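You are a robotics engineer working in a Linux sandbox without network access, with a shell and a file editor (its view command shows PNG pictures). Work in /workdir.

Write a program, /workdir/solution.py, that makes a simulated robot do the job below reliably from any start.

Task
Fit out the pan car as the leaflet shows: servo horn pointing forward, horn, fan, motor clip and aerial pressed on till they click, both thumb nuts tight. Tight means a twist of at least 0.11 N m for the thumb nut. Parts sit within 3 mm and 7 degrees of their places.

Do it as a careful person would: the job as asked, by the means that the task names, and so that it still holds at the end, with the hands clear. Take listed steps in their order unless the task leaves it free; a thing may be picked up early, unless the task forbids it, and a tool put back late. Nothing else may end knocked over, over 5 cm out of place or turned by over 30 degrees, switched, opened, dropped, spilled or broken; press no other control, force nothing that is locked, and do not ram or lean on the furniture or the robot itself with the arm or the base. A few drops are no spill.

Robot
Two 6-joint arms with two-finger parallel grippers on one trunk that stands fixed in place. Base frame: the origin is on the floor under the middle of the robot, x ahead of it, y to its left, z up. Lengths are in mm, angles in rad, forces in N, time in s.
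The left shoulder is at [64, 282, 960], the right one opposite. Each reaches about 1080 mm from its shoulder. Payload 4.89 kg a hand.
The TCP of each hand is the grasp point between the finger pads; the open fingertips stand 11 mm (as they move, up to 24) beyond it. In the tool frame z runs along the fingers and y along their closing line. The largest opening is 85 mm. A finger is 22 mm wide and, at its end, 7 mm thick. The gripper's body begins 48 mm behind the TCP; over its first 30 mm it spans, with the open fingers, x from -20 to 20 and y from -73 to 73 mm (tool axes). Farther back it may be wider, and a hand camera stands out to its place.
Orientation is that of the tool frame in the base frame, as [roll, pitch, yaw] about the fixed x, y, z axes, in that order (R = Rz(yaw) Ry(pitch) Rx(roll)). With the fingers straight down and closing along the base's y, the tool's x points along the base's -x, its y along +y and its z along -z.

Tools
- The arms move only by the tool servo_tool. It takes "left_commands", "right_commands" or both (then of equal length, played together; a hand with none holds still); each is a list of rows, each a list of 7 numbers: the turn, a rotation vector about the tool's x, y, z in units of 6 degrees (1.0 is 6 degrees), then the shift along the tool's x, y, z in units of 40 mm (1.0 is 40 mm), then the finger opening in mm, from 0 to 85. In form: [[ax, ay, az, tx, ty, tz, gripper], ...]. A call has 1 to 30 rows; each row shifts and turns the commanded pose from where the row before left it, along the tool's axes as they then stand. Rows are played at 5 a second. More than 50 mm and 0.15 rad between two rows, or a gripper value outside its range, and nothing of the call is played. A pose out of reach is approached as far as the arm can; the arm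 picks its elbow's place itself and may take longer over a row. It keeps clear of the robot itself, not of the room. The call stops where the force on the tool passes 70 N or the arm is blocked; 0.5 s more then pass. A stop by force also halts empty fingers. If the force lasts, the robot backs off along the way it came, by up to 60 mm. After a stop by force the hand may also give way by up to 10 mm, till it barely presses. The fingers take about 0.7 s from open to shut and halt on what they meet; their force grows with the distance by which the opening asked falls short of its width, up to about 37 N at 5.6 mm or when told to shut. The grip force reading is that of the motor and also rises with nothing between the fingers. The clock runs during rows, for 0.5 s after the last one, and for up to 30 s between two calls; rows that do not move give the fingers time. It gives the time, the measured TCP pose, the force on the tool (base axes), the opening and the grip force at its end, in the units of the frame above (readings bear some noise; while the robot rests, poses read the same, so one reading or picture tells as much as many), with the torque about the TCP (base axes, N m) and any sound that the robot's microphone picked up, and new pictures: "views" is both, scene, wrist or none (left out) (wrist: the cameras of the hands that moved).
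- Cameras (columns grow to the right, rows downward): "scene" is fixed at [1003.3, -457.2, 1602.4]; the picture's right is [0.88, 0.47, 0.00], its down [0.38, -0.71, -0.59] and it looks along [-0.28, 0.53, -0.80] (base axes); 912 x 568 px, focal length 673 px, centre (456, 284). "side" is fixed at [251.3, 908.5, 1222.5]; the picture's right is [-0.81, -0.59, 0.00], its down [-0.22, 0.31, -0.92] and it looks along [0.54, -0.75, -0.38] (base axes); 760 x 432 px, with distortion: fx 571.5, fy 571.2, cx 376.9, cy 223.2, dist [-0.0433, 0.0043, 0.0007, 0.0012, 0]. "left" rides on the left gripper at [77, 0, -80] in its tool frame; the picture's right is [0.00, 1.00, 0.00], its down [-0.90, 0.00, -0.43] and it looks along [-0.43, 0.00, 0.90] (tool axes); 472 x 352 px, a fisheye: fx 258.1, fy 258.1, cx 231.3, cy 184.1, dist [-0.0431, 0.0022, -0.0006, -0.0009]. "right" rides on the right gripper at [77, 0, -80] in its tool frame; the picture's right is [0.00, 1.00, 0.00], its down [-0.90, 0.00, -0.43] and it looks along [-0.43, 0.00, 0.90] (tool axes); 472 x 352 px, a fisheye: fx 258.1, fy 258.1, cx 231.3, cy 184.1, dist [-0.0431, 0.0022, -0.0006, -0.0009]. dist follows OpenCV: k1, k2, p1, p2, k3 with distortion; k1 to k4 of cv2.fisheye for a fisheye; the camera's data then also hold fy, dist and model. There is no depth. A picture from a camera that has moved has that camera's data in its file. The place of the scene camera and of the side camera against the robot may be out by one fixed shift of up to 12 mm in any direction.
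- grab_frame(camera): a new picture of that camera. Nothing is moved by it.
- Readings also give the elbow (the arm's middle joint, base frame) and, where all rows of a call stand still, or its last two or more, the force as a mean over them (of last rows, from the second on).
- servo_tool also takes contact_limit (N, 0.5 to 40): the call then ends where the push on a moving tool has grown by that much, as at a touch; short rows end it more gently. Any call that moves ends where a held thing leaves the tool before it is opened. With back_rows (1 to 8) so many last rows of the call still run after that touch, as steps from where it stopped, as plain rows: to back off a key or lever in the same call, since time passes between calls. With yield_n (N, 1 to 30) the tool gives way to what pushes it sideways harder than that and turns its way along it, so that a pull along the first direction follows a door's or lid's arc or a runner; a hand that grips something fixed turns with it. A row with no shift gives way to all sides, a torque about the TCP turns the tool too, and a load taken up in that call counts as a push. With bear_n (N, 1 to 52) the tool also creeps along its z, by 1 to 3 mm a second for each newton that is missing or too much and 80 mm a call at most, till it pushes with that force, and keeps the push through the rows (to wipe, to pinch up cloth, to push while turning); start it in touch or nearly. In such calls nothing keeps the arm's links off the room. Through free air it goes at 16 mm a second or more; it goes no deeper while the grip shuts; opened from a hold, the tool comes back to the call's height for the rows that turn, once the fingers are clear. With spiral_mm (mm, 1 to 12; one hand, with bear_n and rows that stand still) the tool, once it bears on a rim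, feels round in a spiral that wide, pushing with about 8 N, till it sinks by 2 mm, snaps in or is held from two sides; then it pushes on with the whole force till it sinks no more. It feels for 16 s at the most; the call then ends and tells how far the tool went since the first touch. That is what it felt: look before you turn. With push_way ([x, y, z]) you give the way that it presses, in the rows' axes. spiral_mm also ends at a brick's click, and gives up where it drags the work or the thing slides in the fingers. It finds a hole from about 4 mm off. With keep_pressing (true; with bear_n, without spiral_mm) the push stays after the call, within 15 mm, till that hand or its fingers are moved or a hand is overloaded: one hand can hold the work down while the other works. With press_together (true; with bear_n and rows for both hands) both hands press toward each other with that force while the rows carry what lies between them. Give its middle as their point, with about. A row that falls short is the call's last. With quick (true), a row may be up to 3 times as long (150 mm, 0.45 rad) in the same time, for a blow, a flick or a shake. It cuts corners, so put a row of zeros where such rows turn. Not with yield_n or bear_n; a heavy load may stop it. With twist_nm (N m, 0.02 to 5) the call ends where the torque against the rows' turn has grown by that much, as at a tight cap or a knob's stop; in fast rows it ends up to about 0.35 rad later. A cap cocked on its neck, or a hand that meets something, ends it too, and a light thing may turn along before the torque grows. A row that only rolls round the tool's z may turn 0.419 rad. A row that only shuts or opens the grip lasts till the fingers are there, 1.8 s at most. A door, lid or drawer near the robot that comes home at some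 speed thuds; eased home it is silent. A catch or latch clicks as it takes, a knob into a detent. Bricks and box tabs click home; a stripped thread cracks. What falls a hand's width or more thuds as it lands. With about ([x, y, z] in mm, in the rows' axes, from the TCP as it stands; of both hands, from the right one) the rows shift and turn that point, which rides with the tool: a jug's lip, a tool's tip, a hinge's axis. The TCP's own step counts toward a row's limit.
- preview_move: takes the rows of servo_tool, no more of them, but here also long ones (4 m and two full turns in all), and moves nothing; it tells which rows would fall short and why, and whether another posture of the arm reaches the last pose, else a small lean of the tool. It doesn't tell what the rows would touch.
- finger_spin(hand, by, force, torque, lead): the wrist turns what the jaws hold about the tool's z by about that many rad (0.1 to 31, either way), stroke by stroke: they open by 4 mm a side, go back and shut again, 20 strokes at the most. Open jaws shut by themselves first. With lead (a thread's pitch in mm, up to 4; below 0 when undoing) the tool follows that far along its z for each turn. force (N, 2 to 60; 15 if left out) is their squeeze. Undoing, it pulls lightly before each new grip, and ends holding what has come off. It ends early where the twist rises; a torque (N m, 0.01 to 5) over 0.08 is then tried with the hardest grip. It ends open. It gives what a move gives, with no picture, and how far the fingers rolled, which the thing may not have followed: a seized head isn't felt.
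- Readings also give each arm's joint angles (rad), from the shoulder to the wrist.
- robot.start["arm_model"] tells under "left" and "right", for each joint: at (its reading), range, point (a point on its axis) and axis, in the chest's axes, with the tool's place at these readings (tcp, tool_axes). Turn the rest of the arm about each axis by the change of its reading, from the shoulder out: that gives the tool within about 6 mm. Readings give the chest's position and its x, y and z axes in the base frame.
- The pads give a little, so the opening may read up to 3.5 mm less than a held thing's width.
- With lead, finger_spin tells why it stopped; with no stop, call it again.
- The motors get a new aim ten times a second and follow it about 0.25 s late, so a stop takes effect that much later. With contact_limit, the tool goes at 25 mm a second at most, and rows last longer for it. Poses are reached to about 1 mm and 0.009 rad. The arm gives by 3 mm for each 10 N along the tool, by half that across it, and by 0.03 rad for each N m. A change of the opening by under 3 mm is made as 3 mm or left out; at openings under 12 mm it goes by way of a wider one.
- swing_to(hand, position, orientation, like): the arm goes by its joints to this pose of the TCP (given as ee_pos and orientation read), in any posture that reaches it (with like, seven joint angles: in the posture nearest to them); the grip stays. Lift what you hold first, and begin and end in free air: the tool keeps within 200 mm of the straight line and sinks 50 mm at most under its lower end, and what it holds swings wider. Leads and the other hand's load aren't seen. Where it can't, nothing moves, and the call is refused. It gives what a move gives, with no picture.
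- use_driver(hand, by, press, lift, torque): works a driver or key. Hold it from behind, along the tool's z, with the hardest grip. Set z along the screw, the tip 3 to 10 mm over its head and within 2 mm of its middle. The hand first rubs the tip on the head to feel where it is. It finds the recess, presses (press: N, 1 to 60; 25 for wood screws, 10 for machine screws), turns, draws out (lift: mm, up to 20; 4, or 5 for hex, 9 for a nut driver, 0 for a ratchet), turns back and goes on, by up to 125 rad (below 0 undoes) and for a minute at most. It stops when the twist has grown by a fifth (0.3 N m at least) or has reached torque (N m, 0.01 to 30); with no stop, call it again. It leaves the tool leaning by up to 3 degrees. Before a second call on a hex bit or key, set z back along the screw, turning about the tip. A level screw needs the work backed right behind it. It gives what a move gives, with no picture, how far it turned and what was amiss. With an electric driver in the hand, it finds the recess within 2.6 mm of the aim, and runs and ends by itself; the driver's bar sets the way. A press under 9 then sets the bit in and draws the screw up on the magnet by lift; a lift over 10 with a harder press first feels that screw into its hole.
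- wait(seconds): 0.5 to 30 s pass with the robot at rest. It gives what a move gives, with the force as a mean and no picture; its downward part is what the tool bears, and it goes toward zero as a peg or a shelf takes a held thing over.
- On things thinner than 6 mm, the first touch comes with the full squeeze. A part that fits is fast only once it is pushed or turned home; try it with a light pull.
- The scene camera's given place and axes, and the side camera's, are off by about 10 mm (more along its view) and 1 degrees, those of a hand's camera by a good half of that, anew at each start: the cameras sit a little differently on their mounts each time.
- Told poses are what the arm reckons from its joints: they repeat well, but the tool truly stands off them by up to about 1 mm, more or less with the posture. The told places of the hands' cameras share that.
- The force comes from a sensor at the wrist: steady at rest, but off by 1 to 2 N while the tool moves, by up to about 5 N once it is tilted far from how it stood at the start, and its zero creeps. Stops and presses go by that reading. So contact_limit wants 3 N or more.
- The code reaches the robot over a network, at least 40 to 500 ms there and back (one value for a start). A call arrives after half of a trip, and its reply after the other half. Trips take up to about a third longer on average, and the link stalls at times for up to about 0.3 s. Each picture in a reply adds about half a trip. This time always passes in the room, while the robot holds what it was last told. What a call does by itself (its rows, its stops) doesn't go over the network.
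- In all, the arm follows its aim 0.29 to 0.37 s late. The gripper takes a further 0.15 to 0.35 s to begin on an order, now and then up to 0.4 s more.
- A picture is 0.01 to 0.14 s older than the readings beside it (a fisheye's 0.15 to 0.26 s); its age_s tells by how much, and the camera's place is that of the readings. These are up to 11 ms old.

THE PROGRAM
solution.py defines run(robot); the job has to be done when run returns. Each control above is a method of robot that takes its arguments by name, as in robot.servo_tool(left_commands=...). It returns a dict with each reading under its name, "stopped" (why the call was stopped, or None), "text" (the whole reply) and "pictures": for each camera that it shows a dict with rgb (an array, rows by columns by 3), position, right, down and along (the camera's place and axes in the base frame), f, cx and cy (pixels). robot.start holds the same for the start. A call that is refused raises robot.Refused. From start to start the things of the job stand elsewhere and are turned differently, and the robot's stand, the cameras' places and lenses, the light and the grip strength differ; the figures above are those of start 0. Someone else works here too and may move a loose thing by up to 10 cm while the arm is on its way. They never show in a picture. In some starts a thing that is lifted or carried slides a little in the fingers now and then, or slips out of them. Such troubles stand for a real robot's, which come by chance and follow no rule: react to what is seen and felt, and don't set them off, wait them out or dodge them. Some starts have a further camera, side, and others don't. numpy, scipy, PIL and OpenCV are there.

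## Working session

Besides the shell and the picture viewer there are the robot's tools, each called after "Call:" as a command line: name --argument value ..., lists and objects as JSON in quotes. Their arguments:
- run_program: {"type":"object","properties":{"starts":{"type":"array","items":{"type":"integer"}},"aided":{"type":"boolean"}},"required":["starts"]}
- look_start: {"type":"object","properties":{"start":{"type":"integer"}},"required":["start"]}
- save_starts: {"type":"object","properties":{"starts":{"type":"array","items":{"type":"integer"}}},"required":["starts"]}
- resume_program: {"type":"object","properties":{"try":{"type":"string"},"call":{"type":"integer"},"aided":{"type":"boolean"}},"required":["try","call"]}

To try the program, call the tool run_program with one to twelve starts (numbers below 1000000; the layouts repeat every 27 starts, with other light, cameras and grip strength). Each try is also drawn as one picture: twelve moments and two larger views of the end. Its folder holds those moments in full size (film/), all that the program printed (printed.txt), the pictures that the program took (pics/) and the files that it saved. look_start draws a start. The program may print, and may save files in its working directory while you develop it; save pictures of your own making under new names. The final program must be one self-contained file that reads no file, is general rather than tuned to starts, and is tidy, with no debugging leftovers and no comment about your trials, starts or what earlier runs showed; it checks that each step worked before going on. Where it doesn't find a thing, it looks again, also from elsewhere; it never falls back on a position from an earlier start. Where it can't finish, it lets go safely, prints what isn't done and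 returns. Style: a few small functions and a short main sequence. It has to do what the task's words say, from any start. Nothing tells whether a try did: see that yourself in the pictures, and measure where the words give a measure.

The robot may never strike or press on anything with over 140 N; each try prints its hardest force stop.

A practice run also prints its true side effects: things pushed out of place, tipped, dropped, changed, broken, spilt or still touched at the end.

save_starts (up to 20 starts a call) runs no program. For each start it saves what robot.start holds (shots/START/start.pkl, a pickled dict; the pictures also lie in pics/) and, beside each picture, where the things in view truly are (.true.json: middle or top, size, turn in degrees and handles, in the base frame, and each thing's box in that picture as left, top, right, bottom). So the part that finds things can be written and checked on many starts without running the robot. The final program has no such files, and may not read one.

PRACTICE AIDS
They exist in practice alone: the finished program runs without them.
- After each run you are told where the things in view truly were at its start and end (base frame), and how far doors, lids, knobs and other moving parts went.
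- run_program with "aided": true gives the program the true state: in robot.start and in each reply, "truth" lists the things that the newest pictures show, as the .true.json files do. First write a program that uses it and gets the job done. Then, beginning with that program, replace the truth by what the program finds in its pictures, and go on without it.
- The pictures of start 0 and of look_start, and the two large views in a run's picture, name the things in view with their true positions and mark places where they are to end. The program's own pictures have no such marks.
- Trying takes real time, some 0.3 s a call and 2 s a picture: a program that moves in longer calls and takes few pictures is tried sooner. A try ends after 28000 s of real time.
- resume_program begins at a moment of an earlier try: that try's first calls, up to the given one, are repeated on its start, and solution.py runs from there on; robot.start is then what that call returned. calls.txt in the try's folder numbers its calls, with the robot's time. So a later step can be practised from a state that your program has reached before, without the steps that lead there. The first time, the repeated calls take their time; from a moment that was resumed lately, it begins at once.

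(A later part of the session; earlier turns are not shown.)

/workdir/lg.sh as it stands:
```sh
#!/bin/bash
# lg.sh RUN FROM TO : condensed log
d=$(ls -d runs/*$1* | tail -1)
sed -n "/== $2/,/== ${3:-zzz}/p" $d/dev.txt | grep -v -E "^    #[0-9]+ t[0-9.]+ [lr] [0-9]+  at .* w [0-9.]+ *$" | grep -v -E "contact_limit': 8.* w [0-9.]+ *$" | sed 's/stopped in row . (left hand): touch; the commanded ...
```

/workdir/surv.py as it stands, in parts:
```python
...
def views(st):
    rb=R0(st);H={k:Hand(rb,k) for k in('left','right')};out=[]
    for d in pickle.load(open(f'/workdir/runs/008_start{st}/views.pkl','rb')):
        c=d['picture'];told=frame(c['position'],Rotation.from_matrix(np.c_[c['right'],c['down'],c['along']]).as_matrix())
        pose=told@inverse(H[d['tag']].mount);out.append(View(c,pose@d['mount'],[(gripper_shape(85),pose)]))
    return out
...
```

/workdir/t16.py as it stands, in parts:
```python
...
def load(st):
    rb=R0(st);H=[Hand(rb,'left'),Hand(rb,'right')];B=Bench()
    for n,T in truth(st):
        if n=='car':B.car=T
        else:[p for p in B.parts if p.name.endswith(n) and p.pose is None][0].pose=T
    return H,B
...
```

```bash
cd /workdir; cat > sm.sh <<'EOF'
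#!/bin/bash
# sm.sh RUN : summary lines only
d=$(ls -d runs/*$1* | tail -1)
sed -n "/== ${2:-trans}/,/== ${3:-zzz}/p" $d/dev.txt | grep -E "${P:-^==|plan|seen|hold|wide|seated|spiral|CHECK|TROUBLE|snap|slide|rolled}" | sed 's/stopped in row . (left hand): touch.*got//g; s/  */ /g; s/truth off (tool)/tr/; s/\[ /[/g; s/-0\. /0 /g; s/\. / /g' | cut -c1-${W:-150}
EOF
chmod +x sm.sh; ./sm.sh 016_start0 transponder "speed" ; W=220 ./lg.sh 016_start0 "left thumb nut" | grep -v -E "^ (find|car)" | head -90
```

```text
== transponder
 plan transponder 0.76 left tilts 10.0 10.0 grasp [0 2.11 31.61] to [844.48 329.03 760.5 ]
 seen 0.69 [0.54 -0.04 0 0 0 0.82] tr [-0.4 -0.7 -0.1]
 hold 0.3 [-0.15 0.16 0.03] [0.15 0 0.86] tr [-0.3 0.5 -0.2]
 hold 0.54 [0.17 -0.06 0 ] [-0.01 0.04 -0.09] tr [0.1 0.2 -0.5]
 wide 0.56 [-0.37 -0.07 0.65] [-0.01 -2.47 -0.11]
 seated [0 0 0.01]
 CHECK transponder 0.6 [-0.43 0.06 0.13 0.26 -0.22 0.81]
== servo
 plan servo 0.17 left tilts 0.0 0.19 grasp [0 0 39.34] to [835.01 287.71 748.56]
 seen 0.54 [-0.14 0.01 0 0 0 1.07] tr [-0.6 -0.5 0.5]
 hold 0.32 [-0.04 0.15 0 ] [0 0 -0.91] tr [-0.6 -0.6 0.5]
 hold 0.19 [2.36 0.02 0.05] [0 -0.09 0.01] tr [-3.3 -0.8 5 ]
 wide 0.38 [0.36 0.05 4.47] [-0.06 0.38 0.16]
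 TROUBLE servo it has slid in the fingers
 plan servo 0.17 left tilts 0.07 0.19 grasp [0 0 39.34] to [835.01 287.71 748.56]
 seen 0.53 [-0.5 0.37 0 0 0 0.51] tr [-0.7 -0.4 0.4]
 hold 0.27 [-0.45 0.13 0 ] [0 0 -0.92] tr [-0.2 -0.6 -0.6]
 hold 0.3 [1.38 0.03 0.07] [-0.09 -0.09 0.15] tr [-2.3 -0.6 2.3]
 wide 0.38 [0.55 0.04 1.75] [-0.09 0.22 0.15]
 TROUBLE servo it has slid in the fingers
 plan servo 0.17 left tilts 0.05 0.19 grasp [0 0 39.34] to [835.01 287.71 748.56]
 seen 0.54 [-0.83 0.2 0 0 0 0.17] tr [-0.2 0.1 0.4]
 hold 0.26 [0.07 0.4 0 ] [0 0 -1.] tr [-0.2 -0.3 -0.6]
 hold 0.36 [-0.21 0.03 0.01] [-0.07 -0.19 0.15] tr [-0.8 0.1 0 ]
 wide 0.4 [-0.44 0.03 -0.22] [-0.05 -1.15 0.14]
 seated [0 0 0.38]
 CHECK servo 0.47 [-0.59 -0.3 0.22 -0.18 0.26 -1.18]
== horn
 plan horn 6.7 left tilts 20.0 19.87 grasp [-1.88 0 28.71] to [845.05 288.25 787.31]
 seen 0.52 [-0.89 -0.09 0 0 0 -0.36] tr [-0.9 0.3 -0.1]
 hold 0.2 [-0.88 0.3 0.32] [-5.9 -0.01 -16.21] tr [0.2 0.4 -0.5]
 hold 0.23 [0.12 -0.04 -0.01] [0 0.02 -0.04] tr [-0.5 0.1 -0.9]
 wide 0.24 [0.86 -0.02 -1.78] [0 -2.6 -0.01]
 seated [0 0 0.94]
 #80 t228.2 l 8 {'bear_n': 32, 'push_way': [0.34005680479927347, -0.0009830101950027918, 0.9404043828059636]} at [845.5 284.6 814.7] err [0.6 0.1 -1.5
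 CHECK horn 0.48 [-0.25 -0.37 0.18 -0.12 0.02 1.64]
== speed controller
== left thumb nut
 plan left thumb nut 1.77 right tilts 10.0 10.0 grasp [-0. -3.8 32.05] to [ 650. -150. 740.]
 seen 0.69 [-0.22 1.28 0. 0. 0. 0. ] truth off (tool) [-0.4 -0.5 0.6]
 hold 0.57 [-0.07 -0.12 0.01] [-0. -0. -0.01] truth off (tool) [-0.5 -0.4 -0.4]
 #230 t591.5 r 2 {'contact_limit': 4} at [ 647.9 -150.6 772.3] err [1.1 0.2 3. ] F [ 0.6 -0.1 1. ] w 18.7 STOP stopped in row 2 (right hand): touch; the commanded pose now lies on the row's line, as far along as the tool
 plan left thumb nut 0.3 left tilts 0.0 0.11 grasp [-0. -0. 32.38] to [786.51 175.51 777.62]
 seen 0.58 [-1.57 -1.35 -0. 0. 0. 0. ] truth off (tool) [-2.9 0.3 0.5]
 hold 0.55 [-0.42 0.14 0. ] [-0. -0. -0.03] truth off (tool) [-2.5 0.2 -0.5]
 #240 t613.0 l 3 at [ 649.6 -149.4 816.3] err [ 0.7 -0.5 -1.8] F [-0.5 0.4 -0.2] w 0.0 STOP stopped in row 3 (left hand): the held thing left the tool; the commanded pose is now the measured one
 TROUBLE left thumb nut stopped in row 3 (left hand): the held thing left the tool; the commanded pose is now the measured one
 plan left thumb nut 0.3 left tilts 0.0 0.11 grasp [ 0. 0. 32.38] to [786.51 175.51 777.62]
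 seen 0.62 [-2.88 -0.56 -0. 0. 0. 0. ] truth off (tool) [-1.1 0.1 0.5]
 hold 0.62 [ 0.22 -0.05 0. ] [-0. -0. 0.02] truth off (tool) [-1.3 0.1 -0.5]
 hold 0.64 [-0.04 -0. 0. ] [-0.01 -0.01 -0. ] truth off (tool) [-1.1 -0.4 0.8]
 wide 0.65 [-0.18 -0. 0.15] [-0.01 -0.18 -0. ]
 #254 t649.3 l 2 {'contact_limit': 5} at [786.2 176.2 815.5] err [-0.2 -0.1 9. ] F [-0.5 0.2 0.7] w 18.5 STOP 
 seated [0. 0. 4.99]
 #255 t711.8 l 0 at [785.7 176.9 814. ] err [-0.7 0.6 -1.5] F [-0.2 0.5 0. ] w 28.4 fingers rolled: 17.994 | strokes: 7
 #256 t772.1 l 0 at [785.7 175.9 812.9] err [ 0. -1. -1.1] F [ 0.2 0.5 -0.1] w 28.8 fingers rolled: 16.232 | strokes: 6
 #257 t809.5 l 0 at [786.7 176.4 811.7] err [ 1. 0.5 -1.2] F [ 0.3 0.6 -0.4] w 27.5 STOP fingers rolled: 3.56 | strokes: 4 | stopped: the twist at the wrist rose to the torque asked for
 CHECK left thumb nut 0.55 [ 0.05 0.02 -0.01 0.05 0.29 0.04]
== right thumb nut
 plan right thumb nut 1.69 right tilts 0.0 0.0 grasp [-0. -0. 32.38] to [ 650. -150. 740.]
 seen 0.73 [-0.12 1.21 -0. 0. 0. 0. ] truth off (tool) [-0.8 -0. 0.5]
 hold 0.56 [ 0.21 -0.02 0. ] [ 0. -0. 0.02] truth off (tool) [ 0. -0. -0.5]
 #270 t837.0 r 2 {'contact_limit': 4} at [ 650.3 -150.6 773.2] err [-0. -0.7 3.7] F [ 0.3 -0.2 0.3] w 0.0 STOP stopped in row 2 (right hand): the held thing left the tool; the commanded pose is now the measured one
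 TROUBLE right thumb nut stopped in row 2 (right hand): the held thing left the tool; the commanded pose is now the measured one
 TROUBLE right thumb nut there is no room to bring the car within reach
 plan right thumb nut 0.3 left tilts 0.0 0.0 grasp [ 0. 0. 32.38] to [905.62 175.7 778. ]
 seen 0.54 [-1.99 1.89 -0. 0. 0. 0. ] truth off (tool) [-0.9 0.4 0.5]
 hold 0.33 [1.3 0.2 0. ] [ 0. 0. -0.06] truth off (tool) [-2.2 0.2 0.5]
 hold 0.33 [-0.07 0.02 0.02] [ 0.01 -0. 0. ] truth off (tool) [-2.2 0.3 -1.7]
 wide 0.35 [-1.71 -0.01 1.91] [-0. -1.07 -0. ]
 #310 t962.9 l 2 {'contact_limit': 5} at [906.8 175.6 816.4] err [-0.3 0.4 11. ] F [ 0.4 0.7 -0.5] w 18.7 STOP 
 seated [0. 0. 7.]
 #311 t965.7 l 8 {'bear_n': 8, 'push_way': [-0.002294608406181217, -0.0018066601851825543, 0.9999957353665252], 'spiral_mm': 3} at [905.7 176. 808.6] err [-1.4 0.8 -7.8] F [-0.2 0.8 1. ] w 18.7 STOP the left tool went si
 spiral [-1.42 0.83 -0.8 ]
 #312 t990.6 l 0 at [906.3 176.2 814. ] err [0.6 0.2 5.4] F [-1.2 1.5 5.6] w 0.0 STOP stops so far: 1, the hardest at 70 N | stopped: the force on the tool passed its limit at 70 N (the readings are from after the stop);
 TROUBLE right thumb nut it does not get tight
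 #313 t992.0 l 3 at [905.5 176.4 849.4] err [-0.8 0.2 -0.6] F [ 0.4 0.5 -0.7] w 0.0 stops so far: 1, the hardest at 70 N
 #314 t996.2 l 17 at [558. 520.1 999.6] err [-2. 0.1 -0.4] F [ 0.1 0.8 -0.6] w 0.0 stops so far: 1, the hardest at 70 N
 #315 t999.6 r 13 at [ 611.2 -161.4 900.6] err [-0.8 0.6 0.6] F [-0.3 -0.4 0.1] w 85.1 stops so far: 1, the hardest at 70 N
 #316 t1002.4 r 8 at [ 760.2 -259.7 950.5] err [0.2 0.3 0.5] F [-0.4 -0.1 -0.2] w 85.1 stops so far: 1, the hardest at 70 N
 #317 t1005.1 r 9 at [759.1 -59.2 950.8] err [-0.9 0.8 0.8] F [ 0. -0.2 -0.4] w 85.1 stops so far: 1, the hardest at 70 N
 #318 t1007.7 r 8 at [930.2 -59.1 930.9] err [0.2 0.9 0.9] F [-0.2 -0.1 0.1] w 85.1 stops so far: 1, the hardest at 70 N
 #319 t1010.4 r 9 at [ 930.9 -259.8 930.4] err [0.9 0.2 0.4] F [ 0.2 0.5 -0.1] w 85.1 stops so far: 1, the hardest at 70 N
 #320 t1013.9 r 13 at [ 561. -520.9 999.2] err [ 1. -0.9 -0.8] F [ 0.1 -0.4 -0.3] w 85.1 stops so far: 1, the hardest at 70 N
 #321 t1017.8 l 15 at [758.8 119.7 949.6] err [-1.2 -0.3 -0.4] F [ 0.1 0.8 -0.1] w 85.1 stops so far: 1, the hardest at 70 N
 #322 t1020.5 l 9 at [759.2 320.1 949.9] err [-0.8 0.1 -0.1] F [0.1 0.3 0. ] w 85.1 stops so far: 1, the hardest at 70 N
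 #323 t1023.2 l 9 at [759.8 520.5 949.5] err [-0.2 0.5 -0.5] F [0.3 0.5 0.3] w 85.1 stops so far: 1, the hardest at 70 N
 #324 t1025.8 l 8 at [759.9 700.5 949.5] err [-0.1 0.5 -0.5] F [-0.2 0.8 0.2] w 85.1 stops so far: 1, the hardest at 70 N
 #325 t1028.3 l 8 at [929.6 699.7 929.3] err [-0.4 -0.3 -0.7] F [ 0.2 1.1 -0.8] w 85.1 stops so far: 1, the hardest at 70 N
 #326 t1030.8 l 8 at [929.9 520.1 929.5] err [-0.1 0.1 -0.5] F [-0.1 1.3 -0.8] w 85.1 stops so far: 1, the hardest at 70 N
 #327 t1033.6 l 9 at [929.7 319.7 929.1] err [-0.3 -0.3 -0.9] F [ 0.3 1.5 -0.7] w 85.1 stops so far: 1, the hardest at 70 N
 #328 t1036.3 l 9 at [929.5 119.6 929.6] err [-0.5 -0.4 -0.4] F [-0.1 1.1 -0.8] w 85.1 stops so far: 1, the hardest at 70 N
 TROUBLE right thumb nut there is no room to bring the car within reach
Traceback (most recent call last):
 File "solution.py", line 1274, in run
 fit_part(hands, bench, part)
 ~~~~~~~~^^^^^^^^^^^^^^^^^^^^
 File "solution.py", line 1202, in fit_part
 place_car(hands, bench, part)
 ~~~~~~~~~^^^^^^^^^^^^^^^^^^^^
 File "solution.py", line 1182, in place_car
 goal = nearer(hands[0], bench, part) if part.fastening == 'screw' else bench.home
 ~~~~~~^^^^^^^^^^^^^^^^^^^^^^^
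 File "solution.py", line 933, in nearer
 raise Trouble('there is no room to bring the car within reach')
<run_path>.Trouble: there is no room to bring the car within reach
```

```bash
cd /workdir; grep -E "^    #(311|312) " runs/016_start0/dev.txt | cut -c130-900; ls runs/016_start0/o*.png | wc -l; cat osheet.py; python3 - <<'EOF'
import pickle
v=pickle.load(open('/workdir/runs/016_start0/views.pkl','rb'))
t=[k['tag'] for k in v if k['tag']!='survey'];print(list(enumerate(t))[-22:])
EOF
```

```text
} at [905.7 176.  808.6] err [-1.4  0.8 -7.8] F [-0.2  0.8  1. ] w 18.7 STOP the left tool went since the first touch: [-0.8, 0.2, -7.5] | stopped in row 8 (left hand): it sank and bears again, or is held from two sides; the commanded pose is now the measured one
| stopped: the force on the tool passed its limit at 70 N (the readings are from after the stop); the commanded pose is now the measured one | fingers rolled: 5.934 | strokes: 3
94
import sys,glob,cv2,numpy as np
d=sorted(glob.glob(f'runs/*{sys.argv[1]}'))[-1];fs=sorted(glob.glob(d+'/o*.png'))
sel=[]
for a in sys.argv[2:]:
    sel+=list(range(int(a.split('-')[0]),int(a.split('-')[-1])+1))
ims=[cv2.imread(fs[i]) for i in sel if i<len(fs)];cols=min(len(ims),5)
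while len(ims)%cols:ims.append(ims[0]*0)
cv2.imwrite('v/a.png',np.vstack([np.hstack(ims[i:i+cols]) for i in range(0,len(ims),cols)]));print(d,len(fs))
[(72, 'car'), (73, 'check'), (74, 'seen'), (75, 'hold'), (76, 'seen'), (77, 'hold'), (78, 'again'), (79, 'seen'), (80, 'hold'), (81, 'hold'), (82, 'car'), (83, 'car'), (84, 'check'), (85, 'seen'), (86, 'hold'), (87, 'again'), (88, 'again'), (89, 'seen'), (90, 'hold'), (91, 'hold'), (92, 'car'), (93, 'again')]
```

```bash
cd /workdir; sed -i 's/ims=\[cv2.imread(fs\[i\]) for/ims=[cv2.resize(cv2.imread(fs[i]),(300,300),interpolation=cv2.INTER_AREA) for/' osheet.py; python3 osheet.py 016_start0 74-77 79-81 85-86 88-92
```

```text
runs/016_start0 94
```

View /workdir/v/a.png

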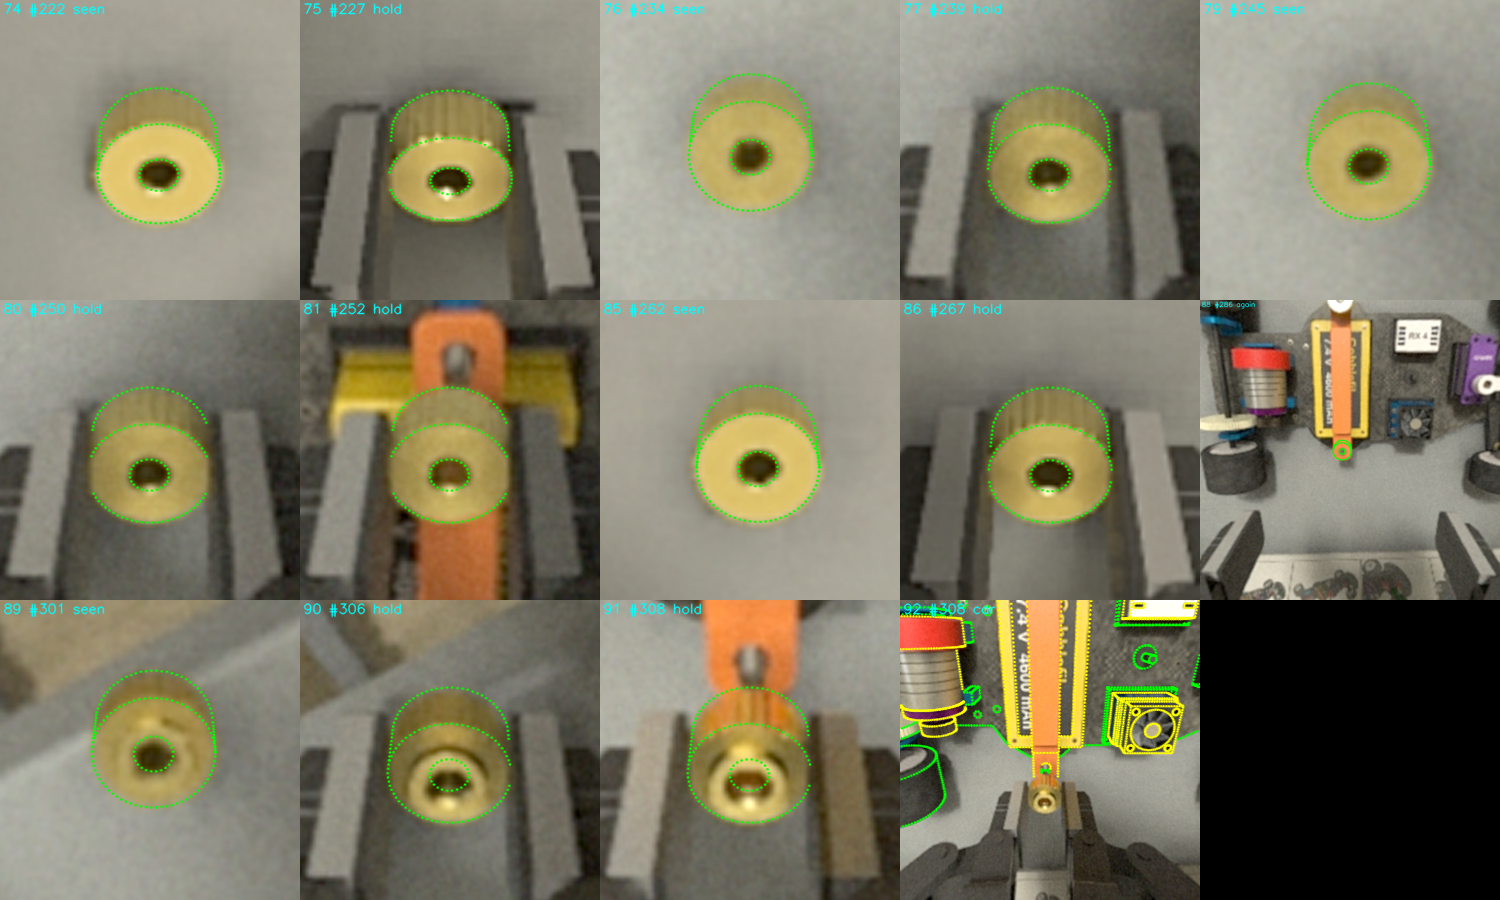

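```bash
cd /workdir; W=200 ./lg.sh 016_start18 "foam" brace | grep -v -E "^ (find|car)" | head -30; echo; W=200 ./lg.sh 016_start23 "strap" "left thumb" | grep -v -E "^ (car)" | head -50;  W=200 ./lg.sh 016_start23 "foam" brace | grep -v -E "^ (find|car)" | head -50
```

```text
== foam bumper
 slide [ 58.35 -18.55 -0.33]
 plan foam bumper 0.13 left tilts 0.0 0.38 grasp [-1. 0. 24.93] to [940.86 323.12 750.31]
 seen 0.5 [-1.38 0.08 0. -0. -0. -0.08] truth off (tool) [-0.9 -0.3 -0.2]
 hold 0.31 [-0.91 1.61 -0. ] [ 0. -0. -0.11] truth off (tool) [ 0. -1.9 -0.2]
 hold 0.25 [-0.2 0.04 0.04] [-0. 0.04 0.09] truth off (tool) [ 0.5 -3.2 0.1]
 wide 0.26 [-0.39 0. 0.44] [-0.02 -0.04 0.03]
 #279 t964.0 l 3 {'contact_limit': 5} at [940.2 321.2 776.3] err [0.4 0.2 5.5] F [ 0.9 1.1 -0.1] w 34.9 STOP stopped in row 3 (left hand): the held thing left the tool; the commanded pose is now the m
 TROUBLE foam bumper stopped in row 3 (left hand): the held thing left the tool; the commanded pose is now the measured one
 #282 t969.6 l 2 {'contact_limit': 4} at [911.9 402.1 765. ] err [-0.3 0.6 3.1] F [ 0.8 0.7 -0.3] w 34.9 STOP 
 plan foam bumper 0.13 left tilts 0.03 0.39 grasp [-1. 0. 24.93] to [941.31 323.47 749.85]
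 seen 0.4 [-0.3 -0.33 0. -0. -0. 0.03] truth off (tool) [-0.6 -1.1 -0.3]
 hold 0.33 [-0.56 1.64 0. ] [ 0. 0. -0.02] truth off (tool) [ 0. -2.7 -0.3]
 hold 0.26 [-0.25 0.03 0.04] [0. 0.08 0.08] truth off (tool) [ 0.3 -2.5 -0.2]
 wide 0.28 [-0.36 -0.01 0.44] [-0.01 0. 0.05]
 #295 t996.4 l 3 {'contact_limit': 5} at [939.4 321.6 773.6] err [-0.3 0.8 3. ] F [ 1. 0.3 -0.5] w 34.9 STOP 
 seated [ 0. 0. -0.96]
 CHECK foam bumper 0.39 [ 0.27 0.1 -0.48 -0.24 0.71 0.19]
== brace

== strap
 plan strap 13.15 right tilts 50.0 50.0 grasp [ 0. 14.11 25.67] to [ 713. -150. 740.]
 find strap [0.58 0.43 0.42 0.59] [1089.51 -191.87 740. -0. -0. 18.1 ]
 seen 0.59 [ 2.39 -0.76 -0. -0. -0. -0.33] truth off (tool) [ 0.2 -1. 0.2]
 TROUBLE strap the fingers did not shut on it
 find strap [0.6 0.44 0.44 0.6 ] [1095.19 -190.79 740. -0. -0. 4.65]
 plan strap 13.17 right tilts 50.0 50.0 grasp [ 0. 14.11 25.67] to [ 713. -150. 740.]
 find strap [0.59 0.42 0.43 0.59] [1097.39 -191.69 740. 0. -0. 4.27]
 seen 0.59 [ 2.12 -1.07 0. 0. -0. -0.38] truth off (tool) [ 0. -0.8 0.1]
 TROUBLE strap the fingers did not shut on it
 find strap [0.59 0.59 0.45 0.41 0.37 0.59] [1106.05 -194.62 740. -0. -0. -7.48]
 plan strap 12.17 right tilts 50.0 50.0 grasp [ 0. 14.11 25.67] to [ 713. -150. 740.]
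 find strap [0.6 0.44 0.44 0.6 0.6 ] [1107.98 -194.76 740. -0. -0. -8.09]
 seen 0.6 [ 1.92 0.11 -0. -0. -0. -0.61] truth off (tool) [-0.3 -1.2 -0.3]
 hold 0.6 [ 2.66 -2.03 3.2 ] [ 14.14 0.1 -11.69] truth off (tool) [ 0.1 -0.9 0.1]
 #179 t468.0 r 3 at [1096.6 -202.4 808.5] err [-0.2 -0.2 -8.1] F [0.4 0.5 0.7] w 0.0 STOP stopped in row 3 (right hand): the held thing left the tool; the commanded pose is now the measured one
 TROUBLE strap stopped in row 3 (right hand): the held thing left the tool; the commanded pose is now the measured one
 find strap [0.6 0.43 0.56] [1121.59 -201.76 740. -0. 0. 133.98]
 plan strap 4.76 right tilts 50.0 50.0 grasp [ -0. -50.11 25.67] to [ 713. -150. 740.]
 find strap [0.66 0.5 0.49 0.66] [1120.12 -206.08 740. -0. 0. 133.32]
 seen 0.66 [-2.09 4.06 -0. -0. 0. -0.65] truth off (tool) [-0. -1.6 -0. ]
 hold 0.53 [-0.23 -0.55 -0.27] [ 0.37 -0. -0.31] truth off (tool) [ 0.2 -1. 0.2]
 #190 t503.6 r 2 {'contact_limit': 4} at [ 755.9 -174.7 765.2] err [-0.3 0.2 2.7] F [-0.1 -0.2 2. ] w 16.0 STOP stopped in row 2 (right hand): touch; the commanded pose now lies on the row's line, as 
 plan strap 0.21 left tilts 0.0 0.11 grasp [-0. -0. 26.45] to [895.71 123.37 775.13]
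 find strap [0.69 0.5 0.49 0.69] [ 712.58 -149.24 740. 0. 0. 59.96]
 seen 0.69 [ 0.45 0.74 -0. 0. -0. -0.04] truth off (tool) [-0.2 0.4 -0. ]
 hold 0.43 [0.04 0.06 0. ] [-0. 0. -0.] truth off (tool) [-0.3 0.4 0. ]
 hold 0.45 [-0.04 0.06 0. ] [ 0.01 0.11 -0.1 ] truth off (tool) [ 0.1 -0.5 -1. ]
 wide 0.47 [ 0.11 0.06 -0.45] [ 0. 0.5 -0.08]
 #203 t534.1 l 2 {'contact_limit': 5} at [896.8 123.6 800.9] err [1.2 0.2 4.4] F [-0.4 0.9 0.9] w 16.0 STOP 
 seated [0. 0. 0.37]
 CHECK strap 0.53 [ 0.37 0.48 0.02 -0.37 0.04 0.04]
== left thumb nut
== foam bumper
 slide [ 32.62 -10.41 -0.19]
 plan foam bumper 0.11 left tilts 0.0 0.13 grasp [-1. 0. 24.93] to [896.51 327.49 749.23]
 seen 0.53 [-0.57 0.32 0. -0. -0. 0.38] truth off (tool) [-0.1 0.2 -0.2]
 hold 0.26 [-0.26 1.57 -0. ] [ 0. 0. -0.09] truth off (tool) [ 0.1 -1.4 -0.2]
 hold 0.19 [-0.15 -0. 0.05] [-0.01 0.23 0.01] truth off (tool) [-0.2 -2.2 0.9]
 wide 0.22 [-0.85 -0.04 1.07] [-0.03 -0.04 0.04]
 #294 t1023.9 l 3 {'contact_limit': 5} at [896.4 325.3 801.2] err [ 0.8 0.1 30.6] F [-0.2 1.7 0.8] w 34.8 STOP stopped in row 2 (left hand): the held thing left the tool; the commanded pose is now the
 TROUBLE foam bumper stopped in row 2 (left hand): the held thing left the tool; the commanded pose is now the measured one
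 #297 t1029.2 l 2 {'contact_limit': 4} at [907.7 398.2 764.4] err [0.8 0.4 2.5] F [0.4 0.6 0.1] w 34.8 STOP 
 plan foam bumper 0.11 left tilts 0.21 0.13 grasp [-1. 0. 24.93] to [896. 327.74 749.32]
 seen 0.5 [ 0.68 -0.96 0. -0. 0. 0.28] truth off (tool) [ 0.2 -0.3 -0.6]
 hold 0.28 [-0.31 1.57 0. ] [-0. -0. 0.05] truth off (tool) [ 0.5 -1.8 -0.6]
 hold 0.22 [-0.35 -0.03 -0.01] [ 0. -0.06 -0.12] truth off (tool) [ 0.4 -1.4 0.2]
 wide 0.21 [-1.18 0. 0.07] [-0.02 0.46 0.04]
 #310 t1054.7 l 3 {'contact_limit': 5} at [895.9 325. 790.7] err [ 0.1 0.1 20.3] F [0.4 1.5 0.2] w 34.8 STOP stopped in row 2 (left hand): the held thing left the tool; the commanded pose is now the m
 TROUBLE foam bumper stopped in row 2 (left hand): the held thing left the tool; the commanded pose is now the measured one
 #313 t1060.1 l 2 {'contact_limit': 4} at [908. 398.8 764.5] err [-0.2 0.5 2.9] F [ 0.2 0.6 -0.1] w 34.8 STOP 
 plan foam bumper 0.11 left tilts 0.11 0.11 grasp [-1. 0. 24.93] to [896.47 327.37 749.4 ]
 seen 0.47 [ 0.67 -0.79 0. -0. 0. 0.14] truth off (tool) [ 0.5 -0.5 -0.6]
 hold 0.27 [-0.01 1.34 0. ] [ 0. 0. -0.07] truth off (tool) [ 0.5 -1.8 -0.6]
 hold 0.21 [-0.11 0.01 0.01] [ 0.01 -0.03 -0.01] truth off (tool) [ 0.6 -2.1 0. ]
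 wide 0.24 [-0.97 -0. 0.58] [-0.02 -0.04 0.03]
 #326 t1085.0 l 3 {'contact_limit': 5} at [897.2 324.9 809.4] err [ 0.6 -0.1 39. ] F [ 0.7 1.2 -0.1] w 34.8 STOP stopped in row 2 (left hand): the held thing left the tool; the commanded pose is now t
 TROUBLE foam bumper stopped in row 2 (left hand): the held thing left the tool; the commanded pose is now the measured one
 #329 t1090.3 l 2 {'contact_limit': 4} at [908.9 398.6 764.2] err [0.4 0.1 2.7] F [0.2 1. 0.5] w 34.8 STOP 
 plan foam bumper 0.11 left tilts 0.04 0.14 grasp [-1. 0. 24.93] to [896.58 327.45 749.24]
 seen 0.53 [-0.76 -0.61 0. -0. -0. 0.22] truth off (tool) [ 0.2 -0.3 -0.9]
 hold 0.29 [-0.46 1.31 0. ] [ 0. -0. -0.04] truth off (tool) [ 0.7 -1.6 -0.9]
 hold 0.2 [-0.08 -0.01 -0. ] [-0.01 -0.01 -0.11] truth off (tool) [ 0.8 -1.3 -1.1]
 wide 0.21 [-1.14 0. 1.49] [-0.02 -1.04 0.03]
 #342 t1115.2 l 3 {'contact_limit': 5} at [895.8 324.6 806. ] err [ 0. 0.1 35.7] F [0.1 3.7 0.7] w 34.8 STOP stopped in row 2 (left hand): the held thing left the tool; the commanded pose is now the m
 TROUBLE foam bumper stopped in row 2 (left hand): the held thing left the tool; the commanded pose is now the measured one
Traceback (most recent call last):
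 File "solution.py", line 1274, in run
 fit_part(hands, bench, part)
 ~~~~~~~~^^^^^^^^^^^^^^^^^^^^
 File "solution.py", line 1207, in fit_part
 return seat(hand, bench, goal)
 File "solution.py", line 1144, in seat
 insert(hand, bench, twin)
 ~~~~~~^^^^^^^^^^^^^^^^^^^
 File "solution.py", line 1096, in insert
 hand.move(raised(goal, -4), contact_limit=5)
 ~~~~~~~~~^^^^^^^^^^^^^^^^^^^^^^^^^^^^^^^^^^^
 File "solution.py", line 762, in move
 return self.play(poses[1:] + poses[-1:] * max(rest, 2 * look), look, **options)
 ~~~~~~~~~^^^^^^^^^^^^^^^^^^^^^^^^^^^^^^^^^^^^^^^^^^^^^^^^^^^^^^^^^^^^^^^
 File "solution.py", line 753, in play
 raise Trouble(stopped)
```

```bash
cd /workdir; W=200 ./lg.sh 016_start0 "right thumb nut" | grep -E "^ (find|car|TROU|plan)" | head -30; grep -m1 " car" runs/016_start0/dev.txt; W=200 ./lg.sh 016_start23 "strap" "left thumb" >/dev/null; grep -B3 "did not shut" runs/016_start23/dev.txt | cut -c1-130; python3 osheet.py 016_start0 87 88 93; python3 - <<'EOF'
import cv2,numpy as np
cv2.imwrite('/workdir/v/a.png',np.hstack([cv2.imread(f'/workdir/runs/016_start0/o{i:03d}.png') for i in (87,88,93)]))
EOF
```

```text
 plan right thumb nut 1.69 right tilts 0.0 0.0 grasp [-0. -0. 32.38] to [ 650. -150. 740.]
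 find right thumb nut [0.73 0.73] [ 911.24 -199.98 740. -0. -0. -0.56]
 TROUBLE right thumb nut stopped in row 2 (right hand): the held thing left the tool; the commanded pose is now the measured one
 find right thumb nut [0.01 0.05 0. ] [ 911.05 -199.98 740. 0. -0. -90.43]
 car 0.08 [1231.15 387.76 740. -0. -0. 175.56]
 find aerial [0.61 0.62] [704.24 524.55 740. 0. -0. -2.04]
 find brace [0.69 0.69] [823.15 543.61 740. 0. 0. 152.82]
 find right thumb nut [0. 0.36 0.24 0.21 0. ] [916.99 181.43 740. 0. -0. 0.05]
 find foam bumper [0.6 0.29 0.23 0.26 0.15 0.6 ] [949.78 497.55 740. 0. 0. 103.37]
 TROUBLE right thumb nut there is no room to bring the car within reach
 find right thumb nut [0.39 0.33 0.24 0.28 0.22 0.17] [914.45 173.72 740. -0. -0. 0. ]
 car 0.26 [845.8 216.46 740. 0. 0. 89.75]
 find aerial [0.65 0.65] [703.97 524.6 740. 0. -0. -2.33]
 find brace [0.65 0.65] [822.23 543.8 740. 0. 0. 152.53]
 find right thumb nut [0.24 0.15 0.02] [ 615. -164.77 740. -0. -0. -0.38]
 find foam bumper [0.61 0.29 0.25 0.15 0.28 0.61] [949.06 497.8 740. 0. 0. 103.42]
 plan right thumb nut 0.3 left tilts 0.0 0.0 grasp [ 0. 0. 32.38] to [905.62 175.7 778. ]
 find right thumb nut [0.54 0.54] [ 613.02 -162.87 740. -0. -0. -0.9 ]
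 car 0.35 [-0.42 0.08 -0.47 0.1 -0.04 0.11]
 TROUBLE right thumb nut it does not get tight
 find right thumb nut [0 0] [ 612. -162.04 740. -0. -0. 59.68]
 car 0.08 [1230.42 387.38 740. -0. -0. 175.46]
 find aerial [0.62 0.62] [703.73 524.72 740. 0. -0. -1.55]
 find brace [0.69 0.69] [822.43 543.36 740. 0. 0. 152.63]
 find right thumb nut [0.04 0.22 0.21 0.08] [863.74 181.8 740. 0. -0. 0.24]
 find foam bumper [0.61 0.29 0.23 0.15 0.61] [949. 497.79 740. 0. 0. 103.26]
 TROUBLE right thumb nut there is no room to bring the car within reach
 car 0.47 [844.17 215.63 740.     0.     0.    89.84]
    #159 t407.1 r 3  at [1079.9 -202.8  773.4] err [ 0.8 -0.2  7.7] F [-1.7  0.7 11.8] w 0.0  
    #160 t408.2 r 2  at [1079.9 -202.8  773.4] err [0. 0. 0.] F [-1.5  0.9 12. ] w 0.0  
    #161 t411.3 r 3  at [1079.6 -202.8  773.1] err [-0.3  0.  -0.3] F [0.6 0.3 0.4] w 79.6  
  TROUBLE strap the fingers did not shut on it
--
    #168 t435.9 r 3  at [1085.6 -198.8  773.4] err [-0.1  0.8  7.7] F [-0.5  1.7 10.9] w 0.0  
    #169 t437.0 r 2  at [1085.6 -198.8  773.4] err [0. 0. 0.] F [-0.4  1.6 10.9] w 0.0  
    #170 t439.7 r 3  at [1086.1 -199.3  772.9] err [ 0.5 -0.5 -0.5] F [0.7 0.6 0.6] w 79.6  
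  TROUBLE strap the fingers did not shut on it
runs/016_start0 94
```

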